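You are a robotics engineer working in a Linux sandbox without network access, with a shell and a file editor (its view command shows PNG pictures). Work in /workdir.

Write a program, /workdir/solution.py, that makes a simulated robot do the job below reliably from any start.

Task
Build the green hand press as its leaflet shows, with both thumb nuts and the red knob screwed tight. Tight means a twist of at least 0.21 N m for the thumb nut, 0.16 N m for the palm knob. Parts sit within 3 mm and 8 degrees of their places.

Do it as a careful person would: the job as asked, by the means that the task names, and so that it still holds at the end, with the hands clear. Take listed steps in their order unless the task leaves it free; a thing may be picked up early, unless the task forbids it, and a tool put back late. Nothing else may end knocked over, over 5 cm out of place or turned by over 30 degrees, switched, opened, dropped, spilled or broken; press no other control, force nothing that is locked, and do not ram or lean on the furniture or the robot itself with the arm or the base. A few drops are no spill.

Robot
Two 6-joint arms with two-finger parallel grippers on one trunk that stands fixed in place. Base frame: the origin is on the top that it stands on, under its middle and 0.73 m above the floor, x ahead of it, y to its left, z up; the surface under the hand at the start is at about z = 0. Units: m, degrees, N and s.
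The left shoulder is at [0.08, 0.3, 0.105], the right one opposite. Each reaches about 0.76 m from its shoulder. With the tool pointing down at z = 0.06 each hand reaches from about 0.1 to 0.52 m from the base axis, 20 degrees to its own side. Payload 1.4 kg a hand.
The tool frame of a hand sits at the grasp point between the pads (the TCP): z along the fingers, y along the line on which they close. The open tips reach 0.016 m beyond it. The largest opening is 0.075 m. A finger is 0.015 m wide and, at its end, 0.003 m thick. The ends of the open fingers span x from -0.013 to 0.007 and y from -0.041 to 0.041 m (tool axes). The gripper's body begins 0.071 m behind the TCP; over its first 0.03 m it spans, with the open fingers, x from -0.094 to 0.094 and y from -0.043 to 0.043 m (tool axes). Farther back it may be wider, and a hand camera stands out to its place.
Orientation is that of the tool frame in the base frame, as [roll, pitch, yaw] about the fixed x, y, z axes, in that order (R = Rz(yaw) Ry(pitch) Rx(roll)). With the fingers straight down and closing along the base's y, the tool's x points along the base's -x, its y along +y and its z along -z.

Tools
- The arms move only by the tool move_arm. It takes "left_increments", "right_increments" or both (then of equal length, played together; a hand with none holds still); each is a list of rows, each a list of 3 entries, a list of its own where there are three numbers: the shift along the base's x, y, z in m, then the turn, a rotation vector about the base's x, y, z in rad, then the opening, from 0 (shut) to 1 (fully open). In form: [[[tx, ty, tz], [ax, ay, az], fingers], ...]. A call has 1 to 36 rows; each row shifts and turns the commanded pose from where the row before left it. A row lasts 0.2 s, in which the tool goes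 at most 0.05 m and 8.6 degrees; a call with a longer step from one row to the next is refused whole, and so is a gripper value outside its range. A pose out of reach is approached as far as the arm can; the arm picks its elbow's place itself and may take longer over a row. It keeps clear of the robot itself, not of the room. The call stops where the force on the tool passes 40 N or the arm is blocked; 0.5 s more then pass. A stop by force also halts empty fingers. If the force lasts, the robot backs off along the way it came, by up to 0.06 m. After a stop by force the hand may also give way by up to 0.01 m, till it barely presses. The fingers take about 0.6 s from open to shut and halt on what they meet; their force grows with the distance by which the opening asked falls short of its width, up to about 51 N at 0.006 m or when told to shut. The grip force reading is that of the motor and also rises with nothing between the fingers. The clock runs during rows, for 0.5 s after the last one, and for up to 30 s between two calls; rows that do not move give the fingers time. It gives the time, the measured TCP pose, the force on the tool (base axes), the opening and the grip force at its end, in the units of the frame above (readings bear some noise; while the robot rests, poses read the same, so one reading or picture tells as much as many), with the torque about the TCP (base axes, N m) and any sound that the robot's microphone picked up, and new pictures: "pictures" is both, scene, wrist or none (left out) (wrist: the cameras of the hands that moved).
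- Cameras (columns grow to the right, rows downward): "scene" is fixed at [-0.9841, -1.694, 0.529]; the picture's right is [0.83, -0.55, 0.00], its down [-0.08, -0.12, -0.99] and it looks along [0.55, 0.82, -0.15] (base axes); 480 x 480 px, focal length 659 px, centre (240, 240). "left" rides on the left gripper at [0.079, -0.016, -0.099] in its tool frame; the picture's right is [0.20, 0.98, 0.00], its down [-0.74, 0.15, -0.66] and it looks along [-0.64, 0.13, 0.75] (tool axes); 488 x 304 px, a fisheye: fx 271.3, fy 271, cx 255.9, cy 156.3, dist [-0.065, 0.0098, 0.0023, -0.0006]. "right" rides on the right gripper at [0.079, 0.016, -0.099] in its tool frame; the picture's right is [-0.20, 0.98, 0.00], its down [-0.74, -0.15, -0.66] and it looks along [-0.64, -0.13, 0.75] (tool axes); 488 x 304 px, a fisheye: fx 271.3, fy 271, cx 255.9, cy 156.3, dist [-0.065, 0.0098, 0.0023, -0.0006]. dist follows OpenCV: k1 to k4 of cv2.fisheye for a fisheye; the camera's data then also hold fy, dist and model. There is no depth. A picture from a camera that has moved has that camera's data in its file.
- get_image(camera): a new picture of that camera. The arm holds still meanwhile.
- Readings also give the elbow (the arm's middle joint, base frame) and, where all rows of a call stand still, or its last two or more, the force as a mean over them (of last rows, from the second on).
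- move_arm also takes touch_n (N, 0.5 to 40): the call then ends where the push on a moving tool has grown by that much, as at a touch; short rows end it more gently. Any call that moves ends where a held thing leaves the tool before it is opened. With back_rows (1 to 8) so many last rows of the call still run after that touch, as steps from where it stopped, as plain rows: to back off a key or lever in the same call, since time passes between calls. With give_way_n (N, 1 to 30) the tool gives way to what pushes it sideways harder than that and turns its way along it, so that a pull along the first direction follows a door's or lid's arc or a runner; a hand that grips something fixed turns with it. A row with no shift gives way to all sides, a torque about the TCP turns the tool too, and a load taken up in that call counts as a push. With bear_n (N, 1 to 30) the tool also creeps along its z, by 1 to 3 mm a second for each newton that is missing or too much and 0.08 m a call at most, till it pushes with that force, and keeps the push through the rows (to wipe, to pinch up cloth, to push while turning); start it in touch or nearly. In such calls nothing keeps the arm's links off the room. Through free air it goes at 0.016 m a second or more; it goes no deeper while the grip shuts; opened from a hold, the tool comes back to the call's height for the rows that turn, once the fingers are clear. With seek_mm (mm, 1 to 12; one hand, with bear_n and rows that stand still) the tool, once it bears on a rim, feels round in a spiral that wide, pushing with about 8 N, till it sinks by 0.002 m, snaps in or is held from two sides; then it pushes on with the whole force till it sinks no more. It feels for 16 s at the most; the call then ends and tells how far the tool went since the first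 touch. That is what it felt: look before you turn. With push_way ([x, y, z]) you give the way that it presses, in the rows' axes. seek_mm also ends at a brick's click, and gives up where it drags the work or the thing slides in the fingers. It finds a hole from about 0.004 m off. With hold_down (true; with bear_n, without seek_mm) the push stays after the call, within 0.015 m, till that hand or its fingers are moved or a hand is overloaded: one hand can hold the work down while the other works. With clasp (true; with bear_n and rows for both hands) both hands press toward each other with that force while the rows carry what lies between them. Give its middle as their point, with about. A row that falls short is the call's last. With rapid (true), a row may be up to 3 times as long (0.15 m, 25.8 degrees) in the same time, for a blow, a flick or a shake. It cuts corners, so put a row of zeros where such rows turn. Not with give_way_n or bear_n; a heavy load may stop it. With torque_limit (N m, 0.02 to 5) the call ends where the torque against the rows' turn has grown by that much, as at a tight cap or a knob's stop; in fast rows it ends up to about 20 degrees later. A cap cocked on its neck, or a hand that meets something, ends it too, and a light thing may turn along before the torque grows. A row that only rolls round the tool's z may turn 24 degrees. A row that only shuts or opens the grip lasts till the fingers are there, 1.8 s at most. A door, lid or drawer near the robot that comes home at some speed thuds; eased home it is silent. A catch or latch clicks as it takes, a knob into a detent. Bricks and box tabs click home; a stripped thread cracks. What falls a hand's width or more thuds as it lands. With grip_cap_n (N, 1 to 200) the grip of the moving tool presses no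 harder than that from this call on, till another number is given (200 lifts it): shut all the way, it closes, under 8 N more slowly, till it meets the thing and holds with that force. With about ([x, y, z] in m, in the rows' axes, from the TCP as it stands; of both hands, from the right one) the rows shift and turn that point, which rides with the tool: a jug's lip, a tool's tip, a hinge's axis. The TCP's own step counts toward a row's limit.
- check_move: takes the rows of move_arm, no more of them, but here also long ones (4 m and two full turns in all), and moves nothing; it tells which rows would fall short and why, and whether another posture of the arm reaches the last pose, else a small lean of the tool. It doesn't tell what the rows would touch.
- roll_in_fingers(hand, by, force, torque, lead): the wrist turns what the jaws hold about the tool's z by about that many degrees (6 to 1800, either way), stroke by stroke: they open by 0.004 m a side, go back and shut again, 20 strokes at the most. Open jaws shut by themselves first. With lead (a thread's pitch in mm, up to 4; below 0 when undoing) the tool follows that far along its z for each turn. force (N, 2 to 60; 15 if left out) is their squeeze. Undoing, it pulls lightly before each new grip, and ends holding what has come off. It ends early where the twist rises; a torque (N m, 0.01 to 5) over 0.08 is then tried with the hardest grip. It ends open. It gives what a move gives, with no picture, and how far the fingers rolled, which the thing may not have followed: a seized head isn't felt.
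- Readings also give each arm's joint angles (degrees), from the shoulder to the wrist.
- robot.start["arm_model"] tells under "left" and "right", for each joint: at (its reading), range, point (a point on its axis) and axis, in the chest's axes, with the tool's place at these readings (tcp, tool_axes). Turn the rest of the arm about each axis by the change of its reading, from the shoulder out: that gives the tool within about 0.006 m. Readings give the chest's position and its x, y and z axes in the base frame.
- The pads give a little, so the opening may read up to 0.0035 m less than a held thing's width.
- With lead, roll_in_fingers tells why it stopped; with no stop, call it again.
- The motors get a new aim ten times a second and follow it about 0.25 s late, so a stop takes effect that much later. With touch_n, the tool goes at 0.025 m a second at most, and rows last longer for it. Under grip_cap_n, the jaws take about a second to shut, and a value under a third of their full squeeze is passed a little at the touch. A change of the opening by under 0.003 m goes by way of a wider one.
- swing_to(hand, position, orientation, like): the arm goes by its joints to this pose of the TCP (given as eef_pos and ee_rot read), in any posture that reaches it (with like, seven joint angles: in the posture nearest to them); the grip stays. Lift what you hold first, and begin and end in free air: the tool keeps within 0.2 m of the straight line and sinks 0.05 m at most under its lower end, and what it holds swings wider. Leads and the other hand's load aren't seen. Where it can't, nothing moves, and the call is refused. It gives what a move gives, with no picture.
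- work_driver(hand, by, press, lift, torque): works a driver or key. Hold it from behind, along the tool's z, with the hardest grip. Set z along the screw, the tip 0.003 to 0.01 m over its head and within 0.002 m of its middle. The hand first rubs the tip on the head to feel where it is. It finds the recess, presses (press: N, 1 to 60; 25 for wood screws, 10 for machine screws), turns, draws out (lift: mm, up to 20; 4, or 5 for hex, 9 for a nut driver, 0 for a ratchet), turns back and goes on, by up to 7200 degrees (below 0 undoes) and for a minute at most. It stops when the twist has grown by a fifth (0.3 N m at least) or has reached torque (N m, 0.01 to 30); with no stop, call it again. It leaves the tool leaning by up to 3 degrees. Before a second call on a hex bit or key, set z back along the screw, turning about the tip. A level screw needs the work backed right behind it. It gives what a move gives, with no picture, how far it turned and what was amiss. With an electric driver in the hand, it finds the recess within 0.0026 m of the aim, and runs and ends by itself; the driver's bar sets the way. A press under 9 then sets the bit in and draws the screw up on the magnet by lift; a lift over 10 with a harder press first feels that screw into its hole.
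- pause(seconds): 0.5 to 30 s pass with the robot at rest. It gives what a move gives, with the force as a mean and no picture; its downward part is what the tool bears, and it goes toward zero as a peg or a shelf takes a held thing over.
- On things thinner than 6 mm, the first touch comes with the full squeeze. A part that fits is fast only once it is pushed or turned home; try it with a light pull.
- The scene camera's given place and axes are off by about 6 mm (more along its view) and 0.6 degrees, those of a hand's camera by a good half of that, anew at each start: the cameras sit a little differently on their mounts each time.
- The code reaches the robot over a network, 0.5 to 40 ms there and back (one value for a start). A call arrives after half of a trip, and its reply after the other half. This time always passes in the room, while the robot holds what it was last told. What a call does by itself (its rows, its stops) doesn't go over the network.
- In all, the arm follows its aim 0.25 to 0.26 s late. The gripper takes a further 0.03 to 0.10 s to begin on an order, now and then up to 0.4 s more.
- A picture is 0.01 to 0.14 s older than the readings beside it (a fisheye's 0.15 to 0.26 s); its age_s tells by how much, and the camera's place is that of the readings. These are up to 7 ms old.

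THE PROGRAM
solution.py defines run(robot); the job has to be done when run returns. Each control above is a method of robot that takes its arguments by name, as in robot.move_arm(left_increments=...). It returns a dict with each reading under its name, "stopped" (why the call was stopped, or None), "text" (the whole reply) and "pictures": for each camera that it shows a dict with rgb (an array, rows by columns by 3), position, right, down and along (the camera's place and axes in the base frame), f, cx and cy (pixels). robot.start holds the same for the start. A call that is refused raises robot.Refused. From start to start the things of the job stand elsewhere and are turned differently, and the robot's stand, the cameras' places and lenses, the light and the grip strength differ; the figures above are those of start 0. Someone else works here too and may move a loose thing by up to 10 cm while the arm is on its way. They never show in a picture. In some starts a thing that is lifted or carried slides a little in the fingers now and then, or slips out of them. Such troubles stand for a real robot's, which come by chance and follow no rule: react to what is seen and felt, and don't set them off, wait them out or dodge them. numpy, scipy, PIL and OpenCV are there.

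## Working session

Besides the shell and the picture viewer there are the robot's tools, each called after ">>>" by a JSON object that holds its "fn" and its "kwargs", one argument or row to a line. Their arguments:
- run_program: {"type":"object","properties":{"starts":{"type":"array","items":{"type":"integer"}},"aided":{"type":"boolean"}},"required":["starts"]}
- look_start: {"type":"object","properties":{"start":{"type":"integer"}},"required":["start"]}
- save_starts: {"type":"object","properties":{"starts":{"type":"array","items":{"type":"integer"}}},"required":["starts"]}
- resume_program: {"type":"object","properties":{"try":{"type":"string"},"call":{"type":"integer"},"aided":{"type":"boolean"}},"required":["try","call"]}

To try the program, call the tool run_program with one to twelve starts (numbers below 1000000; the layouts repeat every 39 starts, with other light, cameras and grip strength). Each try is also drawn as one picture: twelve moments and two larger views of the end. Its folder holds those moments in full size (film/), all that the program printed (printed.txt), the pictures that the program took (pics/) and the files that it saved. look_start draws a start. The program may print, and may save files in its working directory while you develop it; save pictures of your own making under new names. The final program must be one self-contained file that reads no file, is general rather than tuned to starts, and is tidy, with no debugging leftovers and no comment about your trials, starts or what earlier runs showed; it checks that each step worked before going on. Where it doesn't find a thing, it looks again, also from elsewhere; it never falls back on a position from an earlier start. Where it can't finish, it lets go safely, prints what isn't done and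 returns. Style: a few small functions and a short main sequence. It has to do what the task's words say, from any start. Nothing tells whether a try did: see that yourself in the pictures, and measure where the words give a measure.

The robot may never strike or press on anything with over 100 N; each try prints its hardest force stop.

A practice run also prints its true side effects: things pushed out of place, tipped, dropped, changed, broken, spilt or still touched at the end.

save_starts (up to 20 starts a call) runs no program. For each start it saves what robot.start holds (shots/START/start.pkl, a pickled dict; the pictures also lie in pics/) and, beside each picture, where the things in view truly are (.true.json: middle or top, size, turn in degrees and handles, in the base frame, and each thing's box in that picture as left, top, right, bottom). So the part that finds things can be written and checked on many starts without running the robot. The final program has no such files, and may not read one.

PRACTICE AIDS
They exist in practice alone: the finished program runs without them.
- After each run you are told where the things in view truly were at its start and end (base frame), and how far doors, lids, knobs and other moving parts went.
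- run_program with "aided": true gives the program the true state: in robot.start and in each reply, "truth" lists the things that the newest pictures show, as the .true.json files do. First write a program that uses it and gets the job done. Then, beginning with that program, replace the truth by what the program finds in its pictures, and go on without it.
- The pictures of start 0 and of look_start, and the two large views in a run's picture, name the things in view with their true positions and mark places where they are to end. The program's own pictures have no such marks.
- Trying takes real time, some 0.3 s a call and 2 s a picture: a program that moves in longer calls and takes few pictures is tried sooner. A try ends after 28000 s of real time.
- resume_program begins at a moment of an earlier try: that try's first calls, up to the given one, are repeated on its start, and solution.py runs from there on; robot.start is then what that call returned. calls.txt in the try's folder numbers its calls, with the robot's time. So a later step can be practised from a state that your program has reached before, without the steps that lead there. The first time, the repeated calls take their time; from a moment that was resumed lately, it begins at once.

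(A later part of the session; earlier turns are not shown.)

View /workdir/tmp/a.png

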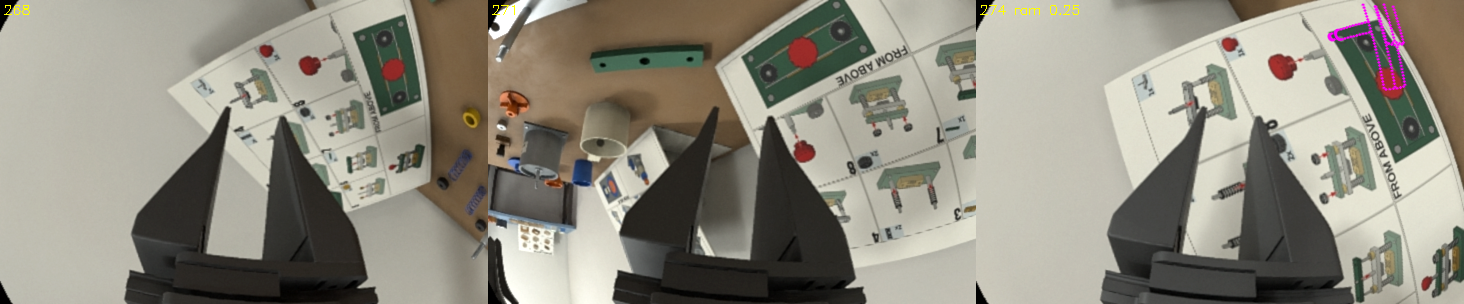

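```bash
cd /workdir; wc -l src/*; cat build.sh
```

```text
  141 src/10_geom.py
  103 src/20_kin.py
  192 src/30_view.py
  204 src/40_parts.py
   59 src/45_room.py
  196 src/50_arm.py
   83 src/60_plan.py
  109 src/70_look.py
  175 src/80_work.py
  184 src/85_fit.py
   72 src/90_main.py
   16 src/99_run.py
 1534 total
#!/bin/bash
# build.sh [dev main [state file]]  -> solution.py ; core.py = importable core
cd /workdir
cat src/[1-8]*.py src/90*.py > core.py
if [ -n "$1" ]; then
 cat core.py dev/log.py > solution.py
 if [ -n "$2" ]; then echo "STATE=pickle.loads(base64.b64decode('$(base64 -w0 $2)'));CALL0=$(basename $2 .pkl | sed 's/.*_//')" >> solution.py; else echo "STATE=None;CALL0=0" >> solution.py; fi
 cat $1 >> solution.py
else cat core.py src/99*.py > solution.py; fi
python3 -m py_compile solution.py
```

```bash
cd /workdir; cat src/70_look.py
```

```text
# ---------------------------------------------------------------- looking round

KIT_SPREAD = 350    # things farther than this from the base are likely to belong to something else


def in_view(arm, postures, points, border):
    """Which of the points the camera shows from each posture, so many pixels clear of the frame and the hand."""
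    view, cameras = arm.view, arm.chain.tool(postures) @ arm.mount
    pixels = view.lens.project(apply(inv(cameras), points))
    hand = cv2.dilate(view.mask([(palm(arm.gap) + fingers(arm.gap, FINGER[::2]), view.tool)]), np.ones((2 * border + 1,) * 2))
    clear = cv2.remap(hand, np.float32(pixels), None, cv2.INTER_NEAREST) == 0
    return view.lens.shows(pixels, border) & clear & ~arm.room.behind_press(points, cameras[:, None, :3, 3])


def lookout(arm, points, need, swing=(-112, 112), near=260, side=(0, 0, 1)):
    """Takes a picture from where the camera sees most of the points, best from that side; near is as close as is of use."""
    low, high = np.array([(-80, -28, 45, 30, -60, swing[0]), (80, 55, 118, 84, 60, swing[1])]) * DEG
    q = DICE.uniform(low, high, (2500, 6)).clip(*arm.limits)
    q = q[abs(arm.chain.tool(q)[:, 2, 3] - 260) < 110]
    q = q[arm.clearance(q, floor=110) > 30]
    rays = (arm.chain.tool(q) @ arm.mount)[:, None, :3, 3] - points
    gain = (near / norm(rays, axis=-1).clip(near) * (unit(rays) @ side)) ** 2 * need
    for best in np.argsort(-(gain * in_view(arm, q, points, 13)).sum(1))[:4] if len(q) else ():
        with suppress(Trouble):
            arm.travel(q[best])
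            return arm.look()
    raise Trouble('the camera could not be brought to look')


def scan(arm, views, count):
    """Adds pictures of those parts of the table that the views show least well."""
    room = arm.room
    edge = distance_transform_edt(~(room.free & (room.cells[..., 1] < room.wall))) * room.CELL
    points = room.cells[::6, ::6][edge[::6, ::6] < 70]
    points = points[(points[:, 0] > 20) & (points[:, 1] > -240)]
    for _ in range(count):
        seen = from_above(views, points[None], 'table')[1][0] if views else 0
        views.append(lookout(arm, points, np.exp(-2.5 * seen) + np.zeros(len(points))))


def wake(arm):
    """Raises the hand and finds its fingers in the camera's picture."""
    raised = frame(pointing(0, 22 * DEG), arm.as_read.home_tool[:3, 3] + [-10, 0, 65])
    arm.travel(arm.solve(raised)[0])
    fits = []
    for opening in (75, 55, 38):
        arm.grip(opening)
        fits.append(fit_fingers(arm.look()))
    arm.grip(0)
    arm.mount = inv(max(fits, key=lambda f: f.quality).M)
    return [f for f in fits if f.quality > 0.5] or fits


def fit_base(view):
    """The base as one picture shows it, if it shows it well."""
    room, solids = view.arm.room, BASE.solids
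    if room.built:
        known, solids = room.built[0].pose, room.press()[0]
        poses = [pose for _, pose in candidates(BASE, [view], known[:2, 3] + [[-150], [150]], 0.1)[:1]] + [known]
    else:
        poses = [pose for _, pose in candidates(BASE, [view], TABLE, 0.45)[:1]]
    fits = [fit(view, solids, nearest_turn(pose, poses[-1], 2), [15, 15, 15, .06, .06, .06], [view.hand], 5)
            for pose in poses]
    return sorted((f for f in fits if f.quality > 0.5 and f.size > 130), key=lambda f: f.quality)[-1:]


def get_bearings(arm, views):
    """Finds the base, and calibrates the arm by looking at it from several sides."""
    room, finger_fits, base_fits = arm.room, wake(arm), []
    known = arm is not room.arms[0]
    while not room.built:
        if len(views) > 15:
            raise Trouble('the base was not found')
        scan(arm, views, 1)
        base_fits = fit_base(views[-1])
        room.built = [Part(BASE, f.pose) for f in base_fits]
    base = room.built[0]
    for swing in [(-112, -55), (-30, 30), (55, 112), (-75, -15), (15, 75), (-112, 112), (-112, 112)]:
        views.append(lookout(arm, apply(base.pose, BASE.points[::4]), 1, swing, 220))
        base_fits += fit_base(views[-1])
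        if base_fits:
            pose = calibrate(arm, finger_fits, base_fits, base.pose, 0.1 if known else 100)
            base.pose = base.pose if known else pose
        if len(base_fits) == 6:
            break
    if len(base_fits) < 3:
        raise Trouble('the base could not be measured')


def find_parts(arm, views, steps, tumbled=()):
    """Looks over the table till the parts for these steps are found, or all of it has been seen several times.

    Tells whether all were found. Parts of other kinds are taken to lie where they did.
    """
    room, names = arm.room, [step.kind.name for step in steps]
    others = [part for part in room.loose if part.kind.name not in names]
    for count, least in zip((4, 2, 2, 2, 2, 2), (0.5, 0.5, 0.45, 0.4, 0.35, 0.3)):
        scan(arm, views, count)
        room.loose = others.copy()
        for kind in (RAM, BRIDGE, DIE, KNOB, COLLAR, NUT, SPRING, *tumbled):
            missing = max(names.count(kind.name) - sum(p.kind.name == kind.name for p in room.loose), 0)
            found = [(score - 0.003 * max(norm((pose - room.built[0].pose)[:2, 3]) - KIT_SPREAD, 0), pose)
                     for score, pose in (candidates(kind, views, TABLE, least, room.bodies()) if missing else ())]
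            found.sort(key=lambda f: -f[0])
            room.loose += [Part(kind, pose) for score, pose in found[:missing] if score > least]
        room.chart(views)
        if len(room.loose) == len(others + steps):
            return True
    return False
```

```bash
cd /workdir; cat src/90_main.py src/99_run.py; cat dev/m2.py
```

```text
# ---------------------------------------------------------------- the job

def back_off(arm):
    """Lifts the hand clear of the press, and sets down what it holds."""
    room = arm.room
    if not arm.load and arm.gap > arm.opening + 5:
        arm.grip(min(arm.gap + 2 * SPARE, 75))
    if room.built and distance([room.built[0].body], arm.tool[:3, 3] * [1, 1, 0]) < 10:
        lowest = (arm.tool @ arm.load.pose)[2, 3] if arm.load else arm.tool[2, 3] - 16
        goal = at(z=max((180 if len(room.built) > 4 else 135) - lowest, 0)) @ arm.tool
        if arm.straight(goal, stride=4, touch_n=15) and arm.load:
            let_go(arm, arm.load.kind, (goal - arm.tool)[2, 3])
    if arm.load:
        put_down(arm)


def retire(arms):
    for arm in arms[::-1]:
        back_off(arm)
        arm.travel(TUCKED)


def seen_on_press(arm, step):
    points = apply(seat_of(step, arm.room.built[0].pose), step.kind.points)
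    return any(on_press(lookout(arm, points, 1, swing, 170), step, 13 if step.twist else 5) is not None
               for swing in [(-112, -20), (20, 112)])


def take_stock(arm, step, brought, thoroughly):
    """After a mishap, tells whether the part that was brought is on the press; if not, finds it on the table."""
    retire(arm.room.arms)
    if brought and seen_on_press(arm, step):
        return True
    if brought:
        arm.room.dropped.add(step.kind.name)
    to_come = LEAFLET[len(arm.room.built) - 1:]
    if not find_parts(arm, [], [s for s in to_come if thoroughly or s.kind is step.kind], ON_SIDE) and brought and not thoroughly:
        raise Trouble(f'a {step.kind.name} is missing')
    return False


def survey(arm):
    for _ in range(3):
        try:
            views, arm.room.built = [], []
            get_bearings(arm, views)
            find_parts(arm, views, LEAFLET)
            arm.room.floor = 15
            return
        except Trouble as trouble:
            print(trouble)
    raise Trouble('the table could not be surveyed')


def do_step(arm, step):
    arm.tried, brought = [], False
    for attempt in range(10):
        try:
            if not (attempt and take_stock(arm, step, brought, attempt % 3 == 0)):
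                fetch(arm, step)
                brought = True
                put_on(arm, step)
            if step.twist:
                screw_down(arm, step)
            if on_press(arm.look(), step, 5) is None:
                raise Trouble(f'the {step.kind.name} is not seen at its home')
            return arm.room.built.append(Part(step.kind, seat_of(step, arm.room.built[0].pose)))
        except Trouble as trouble:
            print(trouble)
    raise Trouble(f'the {step.kind.name} could not be fitted')


def run(robot):
    room = Room()
    left, right = Arm(robot, 'left', room), Arm(robot, 'right', room)
    try:
        right.pass_along(joint_line(right.q, TUCKED))
        survey(left)
        for step in LEAFLET:
            do_step(left, step)
    except (Trouble, robot.Refused) as trouble:
        print(f'{trouble}; not done:', ', '.join(step.kind.name for step in LEAFLET[len(room.built[1:]):]))
    try:
        retire(room.arms)
    except (Trouble, robot.Refused) as trouble:
        print(f'{trouble}; the hands may not be clear')

def run(robot):
    robot=Rec(robot)
    try:
        if STATE: room=restore(robot,STATE);left,right=room.arms
        else:
            room=Room();left,right=Arm(robot,'left',room),Arm(robot,'right',room)
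            right.follow(joint_line(right.q,TUCKED))
            survey(left);checkpoint(room,0)
        for i in range(len(room.built)-1,10):
            do_step(left,LEAFLET[i]);checkpoint(room,i+1)
        retire(room.arms)
    except Exception: traceback.print_exc(limit=-2)
    finally: save();print('built',len(room.built)-1,'cpu',time.process_time())
```

```bash
cd /workdir; cat src/80_work.py src/85_fit.py
```

```text
# ---------------------------------------------------------------- picking up and putting down

STRAY = 130     # how far from where it was last seen a part is looked for


def seeds(view, kind, part, reach, least):
    """Poses near the part at which the picture shows the kind's colour and outline."""
    room, size = view.arm.room, reach + norm(kind.points[:, :2], axis=1).max() + 20
    found = candidates(kind, [view], part.pose[:2, 3] + [[-size], [size]], least, room.bodies(part), 0.5)
    return [pose for _, pose in found if pose[1, 3] < room.wall + 5 and norm((pose - part.pose)[:2, 3]) < reach]


def fit_loose(view, kind, pose, part, yaw_spread, tries):
    spread = [6, 6, 3.5, .008, .008, .001 if kind.round else yaw_spread]
    return fit(view, kind.solids, pose, spread, [view.hand] + view.arm.room.bodies(part), tries)


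def locate(view, part):
    """Corrects a loose part's pose by one picture; it may have been moved."""
    kind, found = part.kind, []
    for least, pose in [(0.42, pose) for pose in seeds(view, kind, part, STRAY, 0.45)[:3]] + [(0.62, part.pose)]:
        pose = nearest_turn(pose, part.pose, 2 if kind.symmetry == 2 else ROUND)
        match = fit_loose(view, kind, pose, part, 0.08, 3)
        if match.quality > least and match.size > 15:
            found.append((match.quality - 0.002 * norm((pose - part.pose)[:2, 3]), match.pose))
    if not found:
        raise Trouble(f'the {kind.name} is not where it was seen')
    part.pose = nearest_turn(max(found, key=lambda f: f[0])[1], part.pose, kind.symmetry)


def identify(views, part, upright):
    """Tells by several pictures which way a part lies that may have tumbled."""
    found = []
    for kind in [upright] + [kind for kind in TUMBLED if kind.name == upright.name]:
        for seed in seeds(views[-1], kind, part, 40, 0.25)[:1]:
            for pose in turned(seed, {1: 12, 2: 2, ROUND: 1}[kind.symmetry]):
                fits = [fit_loose(view, kind, pose, part, 0.2, 1) for view in views]
                found.append((sum(f.size * (f.quality - 0.45) for f in fits), kind, fits[-1].pose))
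    if found:
        _, part.kind, part.pose = max(found, key=lambda f: f[0])
    return found


def inspect(arm, part, step=None):
    """Takes a closer look at a part and at the table round it; with a step, also at which way it lies."""
    points = apply(part.pose, part.kind.points)
    views = [lookout(arm, points, 1, near=300, side=(-0.5, y, 0.6)) for y in (-0.6, 0.6) if step]
    views.append(lookout(arm, points, 1, near=200))
    if step:
        identify(views, part, step.kind)
    locate(views[-1], part)
    arm.room.chart(views)


def approach(arm, part, grip, above):
    """Comes down to the posture above the part, looking on the way; tells whether the grip still serves."""
    points, descent = apply(part.pose, part.kind.points), arm.climb(above)[::-1]
    sees = in_view(arm, descent, points, 4).mean(1) > 0.6
    arm.tried.append(above)

    def moved():
        return norm(apply(part.pose, part.kind.points) - points, axis=1).max() > 12

    if not sees[0]:
        inspect(arm, part)
        if moved():
            return False
    arm.travel(descent[0])
    if sees[0]:
        locate(arm.look(), part)
    if moved() or not arm.allows([*descent, arm.solve(part.pose @ grip, above)[0]]):
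        return False
    arm.pass_along(descent)
    if sees[-1]:
        locate(arm.look(), part)
    return not moved()


def reach_for(arm, kind, goal):
    """Lowers the open fingers round a part."""
    arm.settle(at(z=kind.hover - 24) @ goal, within=1.5)
    if not arm.straight(goal, stride=6):
        arm.send([at(*0.8 * (goal - arm.tool)[:3, 3].clip(-4, 4)) @ arm.aim] * 2)
    if (arm.tool - goal)[2, 3] > 4:
        let_go(arm, kind, kind.hover)
        raise Trouble(f'the hand did not get down to the {kind.name}')


def squared(kind, held):
    """A part's pose in the hand, once the pads have turned it parallel to them and moved it between them."""
    up = held[:3, 2]
    held = frame(turn(np.cross(up, unit(up * [1, 0, 1]))), PINCH) @ at(*-PINCH) @ held
    return at(y=-(held @ at(z=kind.pinch))[1, 3]) @ held


def pick(arm, part, grip):
    kind = part.kind
    reach_for(arm, kind, part.pose @ grip)
    held = squared(kind, inv(arm.tool) @ part.pose)
    arm.grip(0, grip_cap_n=200)
    if not kind.width - 5 < arm.gap < kind.width + 2:
        let_go(arm, kind, kind.hover)
        raise Trouble(f'the fingers did not close on the {kind.name}')
    arm.load = Part(kind, held)
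    arm.room.loose.remove(part)
    arm.straight(at(z=kind.hover) @ part.pose @ grip, stride=10)


def let_go(arm, kind, rise):
    """Opens the fingers and lifts them clear."""
    arm.load = None
    arm.open_for(kind)
    arm.straight(at(z=rise) @ arm.tool, stride=10)


def put_down(arm):
    """Sets what the hand holds on a free spot of the table; a tumbled part crosswise, as the wrist can right it so."""
    kind, grips = arm.load.kind, inv(arm.load.pose)[None]
    spots = turned(free_spot(arm, None), ROUND)
    spare, postures = rate(arm, kind, spots, grips, kind.hover)
    lengthwise = abs(spots[:, :2, 0] @ unit(spots[0, :2, 3] - arm.room.arms[0].chain.points[0, :2]))
    best = (spare[0] - (15 * lengthwise if kind.righted and not kind.round else 3 * abs(postures[0, :, 5]))).argmax()
    descent = arm.climb(postures[0, best])[::-1]
    arm.travel(descent[0])
    arm.pass_along(descent)
    arm.straight(at(z=8) @ spots[best] @ grips[0], stride=12)
    arm.straight(at(z=-5) @ spots[best] @ grips[0], stride=2, touch_n=5)
    arm.room.loose.append(Part(kind, spots[best]))
    let_go(arm, kind, kind.hover)


def pass_over(arm, part):
    """Has the other arm set a part where both arms reach it; tells whether that was worth a try."""
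    helper = arm.room.arms[1]
    arm.travel(TUCKED)
    if choose_grip(helper, part)[0] < -3:
        return False
    if helper.chain is helper.as_read:
        get_bearings(helper, [])
    helper.open_for(part.kind)
    for _ in range(4):
        merit, grip, above, _ = choose_grip(helper, part)
        if merit > -3 and approach(helper, part, grip, above):
            pick(helper, part, grip)
            put_down(helper)
            break
    helper.travel(TUCKED)
    return True


def fetch(arm, step):
    """Picks up a part for the step, in a grip that serves to fit it; one that has tumbled is first set upright."""
    inspected, dropped = [], step.kind.name in arm.room.dropped
    arm.open_for(step.kind)
    for _ in range(16):
        options = [(*choose_grip(arm, part, step), part) for part in arm.room.loose if part.kind.name == step.kind.name]
        if not options:
            raise Trouble(f'no {step.kind.name} was found')
        merit, grip, above, direct, part = max(options, key=lambda o: o[0] + 20 * o[3])
        doubtful = dropped or part.kind.righted
        if (merit < 2 or doubtful) and part not in inspected:
            inspect(arm, part, doubtful and step)
            inspected.append(part)
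        elif merit < -3 and pass_over(arm, part):
            continue
        elif merit < -10:
            raise Trouble(f'the {step.kind.name} is out of reach')
        elif approach(arm, part, grip, above):
            pick(arm, part, grip)
            if direct and not part.kind.righted:
                return
            if direct:
                arm.load = Part(part.kind.righted.kind, arm.load.pose @ part.kind.righted.pose)
            put_down(arm)
    raise Trouble(f'no good grip on the {step.kind.name}')

# ---------------------------------------------------------------- fitting a part to the press

def fit_press(view, covers):
    """The base's pose by one picture, in which the covers hide some of the press."""
    solids, rounds = view.arm.room.press()
    return fit(view, solids, view.arm.room.built[0].pose, [4, 4, 3, .008, .008, .01], [view.hand] + covers + rounds).pose


def fit_load(view, load):
    """Where the held part is: about where it was, unless the picture shows clearly that it has slid in the fingers."""
    covers = [view.hand] + [part.body for part in view.arm.room.built]
    firm, loose = [2, 2, 2, .03, .03, .03], [5, 5, 5, .1, .1, .1]
    if load.kind.round:
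        firm, loose = [2, 0.5, 2, .001, .001, .001], [5, 0.5, 5, .01, .15, .001]
    stayed = fit(view, load.kind.solids, view.tool @ load.pose, firm, covers)
    slides = [(0, 0, 0)] + list(product((-6, 6), (-4, 4), (-0.1, 0.1))) * int(stayed.quality < 0.62)
    slid = max((fit(view, load.kind.solids, view.tool @ frame(turn([0, tilt, 0]), (x, 0, z)) @ load.pose, loose, covers, 1)
                for x, z, tilt in slides), key=lambda f: f.quality)
    return slid.pose if slid.quality > stayed.quality + 0.12 else stayed.pose


def sight(arm, step):
    """Measures the held part and the press in one picture; returns the part's home."""
    view = arm.look()
    held = fit_load(view, arm.load)
    arm.load.pose = inv(view.tool) @ held
    return nearest_turn(seat_of(step, fit_press(view, [(step.kind.solids, held)])), held, step.kind.symmetry)


def offset(arm, home):
    """Where the held part is from its home."""
    return (arm.tool @ arm.load.pose - home)[:3, 3]


def line_up(arm, step, home, height, aside):
    """Brings the held part's underside to this height, a little aside of its home; returns that home as last seen."""
    for _ in range(3):
        arm.settle(at(*aside) @ home @ at(z=height - step.z) @ inv(arm.load.pose), arm.load.pose[:3, 3], 0.9)
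        home = sight(arm, step)
        if norm((offset(arm, home) - aside)[:2]) < 1.2:
            break
    return home


def lower(arm, step, home, height, **options):
    """Lowers the held part's underside to this height; returns the height that it reaches."""
    arm.straight(home @ at(z=height - step.z) @ inv(arm.load.pose), arm.load.pose[:3, 3], **options)
    return offset(arm, home)[2] + step.z


def next_aside(misses):
    """Where a hole most likely is, from where it was seen, given the places where it was not."""
    spots = grid([(-6, -6), (6.1, 6.1)], 0, 0.25)
    chance = np.exp(-norm(spots, axis=-1) / 1.2)
    for miss in misses:
        chance *= 1 - 0.85 * np.exp(-(norm((spots - miss)[..., :2], axis=-1) / 1.4) ** 4)
    return spots.reshape(-1, 3)[cv2.GaussianBlur(chance, (0, 0), 3).argmax()]


def pass_gate(arm, step, home, gate):
    """Lowers the held part past a place where it can catch; if it does, tries again a little aside.

    A part that has caught is at a known height, which tells how far off the camera is along its line of sight.
    A screwed part goes in only a short way, so it is first made to catch.
    """
    misses, drifts, through = [], [], gate - 5.2
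    for attempt in range(20):
        probing = step.twist > 0 and attempt == 0
        aside = next_aside(misses) + (np.median(drifts, 0) if drifts else 5 * probing * arm.tool[:3, 1])
        home = line_up(arm, step, home, gate + 3, aside)
        if lower(arm, step, at(*aside) @ home, gate - 4, stride=2) < gate - 1 or step.twist:
            lower(arm, step, at(*aside) @ home, gate - 8, stride=2)
        seen = offset(arm, sight(arm, step))
        if seen[2] + step.z < through and not probing:
            return at(*aside) @ home
        ray = (arm.tool @ arm.load.pose - arm.view.pose)[:3, 3]
        drifts.append(ray / ray[2] * np.clip(seen[2] + step.z - gate, -5, 4))
        misses.append(seen - drifts[-1])
        through = gate + np.median(drifts, 0)[2] - 2.8
        lower(arm, step, at(*aside) @ home, gate + 6)
    raise Trouble(f'the {step.kind.name} did not go on')


def put_on(arm, step):
    """Slides the held part down to its home, or stands it on the start of its thread."""
    (spare,), (postures,) = rate_seat(arm, step, inv(arm.load.pose)[None])
    arm.travel(postures[(spare - 2 * abs(postures[:, 5])).argmax()])
    home = sight(arm, step)
    for gate in step.gates:
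        home = pass_gate(arm, step, home, gate)
    for _ in range(3 * (gate > step.z + 12 and not step.twist)):
        reached = lower(arm, step, home, step.z - 3, stride=4, touch_n=15)
        if reached < step.z + 7:
            break
        home = pass_gate(arm, step, home, reached)
    let_go(arm, step.kind, rise_of(step) + 10)


def on_press(view, step, play):
    """The step's home by this picture, if it shows the part there or at most play above; else None.

    Springs and nuts may show too few edges to tell their height; their colour then has to do.
    """
    kind, built = step.kind, [part.body for part in view.arm.room.built]
    home = seat_of(step, fit_press(view, [(kind.solids, seat_of(step, built[0][1]) @ at(z=play / 2))]))
    spread = [1, 1, 4, .01, .01, .001 if kind.round else .01]
    found = max((fit(view, kind.solids, home @ at(z=z), spread, [view.hand] + built) for z in range(0, play - 2, 4)),
                key=lambda f: f.quality)
    shown = (view.mask([(kind.solids[:1], found.pose)]) > 0) & (view.mask([view.hand]) == 0)
    coloured = view.colours[kind.colour][shown].sum() / (shown.sum() + 1)
    if coloured > 0.33 and (norm((found.pose - home)[:3, 3]) < play if found.quality > 0.4 else kind in (SPRING, NUT)):
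        return home


# ---------------------------------------------------------------- screwing

HOLD = 3                # how much higher than its grip at home the fingers take a screwed part
TWIST_DOUBT = 0.27      # N m that the joints' friction may add to the reading


def longest_stroke(arm, step):
    """The grip in which the hand can turn the part farthest, the posture to start from, and that angle in degrees."""
    grips, dislike = holds(step.kind)
    seats = turned(seat_of(step, arm.room.built[0].pose) @ at(z=HOLD), ROUND)
    spare, postures = rate(arm, step.kind, seats, grips, 4)
    good = (spare > min(spare.max() - 3, 4)) & (abs(postures[..., 5]) < 108 * DEG)
    runs = np.cumprod([np.roll(good, k, 1) for k in range(22)], axis=0).sum(0)
    i, j = np.unravel_index((runs - 5 * dislike[:, None] - abs(postures[..., 5])).argmax(), runs.shape)
    return grips[i], postures[i, j], 10 * (runs[i, j] - 1)


class Screwing:
    """A part that stands on its thread, and the hand that turns it. Angles are degrees, clockwise."""

    def __init__(self, arm, step):
        self.arm, self.kind = arm, step.kind
        self.grip, posture, self.stroke = longest_stroke(arm, step)
        arm.room.loose.append(Part(step.kind, seat_of(step, arm.room.built[0].pose) @ at(z=8)))
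        arm.open_for(step.kind)
        arm.travel(arm.solve(at(z=38) @ arm.chain.tool(posture), posture)[0])
        arm.room.loose.pop()
        home = on_press(arm.look(), step, 13)
        if home is None:
            raise Trouble(f'the {step.kind.name} is not on its thread')
        self.axis = nearest_turn(home @ at(z=HOLD), arm.chain.tool(posture) @ inv(self.grip), ROUND)
        reach_for(arm, step.kind, self.axis @ self.grip)
        arm.settle(self.axis @ self.grip, within=1)

    def swivel(self, angle, press=0, **options):
        pose = inv(self.axis) @ self.arm.tool @ inv(self.grip)
        now = (70 - np.arctan2(pose[1, 0], pose[0, 0]) / DEG) % 360 - 70, pose[2, 3]
        goals = [self.axis @ at(z=z, yaw=-a * DEG) @ self.grip for a, z in np.linspace(now, (angle, -press), 25)]
        return self.arm.follow(self.arm.solve(np.array(goals))[0], **options)

    def take_hold(self, force):
        self.arm.open_for(self.kind)
        self.swivel(0, stride=120, rapid=True)
        self.arm.grip(0, grip_cap_n=force)
        if abs(self.arm.gap - self.kind.width) > 5:
            raise Trouble(f'the fingers did not close on the {self.kind.name}')

    def run_down(self):
        """One quick stroke with a light grip; tells whether it met resistance."""
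        self.take_hold(22)
        return self.swivel(self.stroke, press=2.5, stride=120, rapid=True, torque_limit=0.13)

    def tighten(self, twist):
        """Turns on in small steps with the hardest grip; tells whether the twist was reached."""
        self.take_hold(200)
        for angle in range(2, 60, 2):
            before = self.arm.torque[2]
            if self.swivel(angle, stride=40) or (angle > 20 and self.arm.torque[2] < 0.1):
                return False
            if (before + self.arm.torque[2]) / 2 > twist + TWIST_DOUBT:
                return True


def screw_down(arm, step):
    screwing = Screwing(arm, step)
    for turns in np.arange(0, 10, screwing.stroke / 360):
        if (screwing.run_down() or turns > 7) and screwing.tighten(step.twist):
            return let_go(arm, step.kind, 38)
    raise Trouble(f'the {step.kind.name} did not get tight')
```

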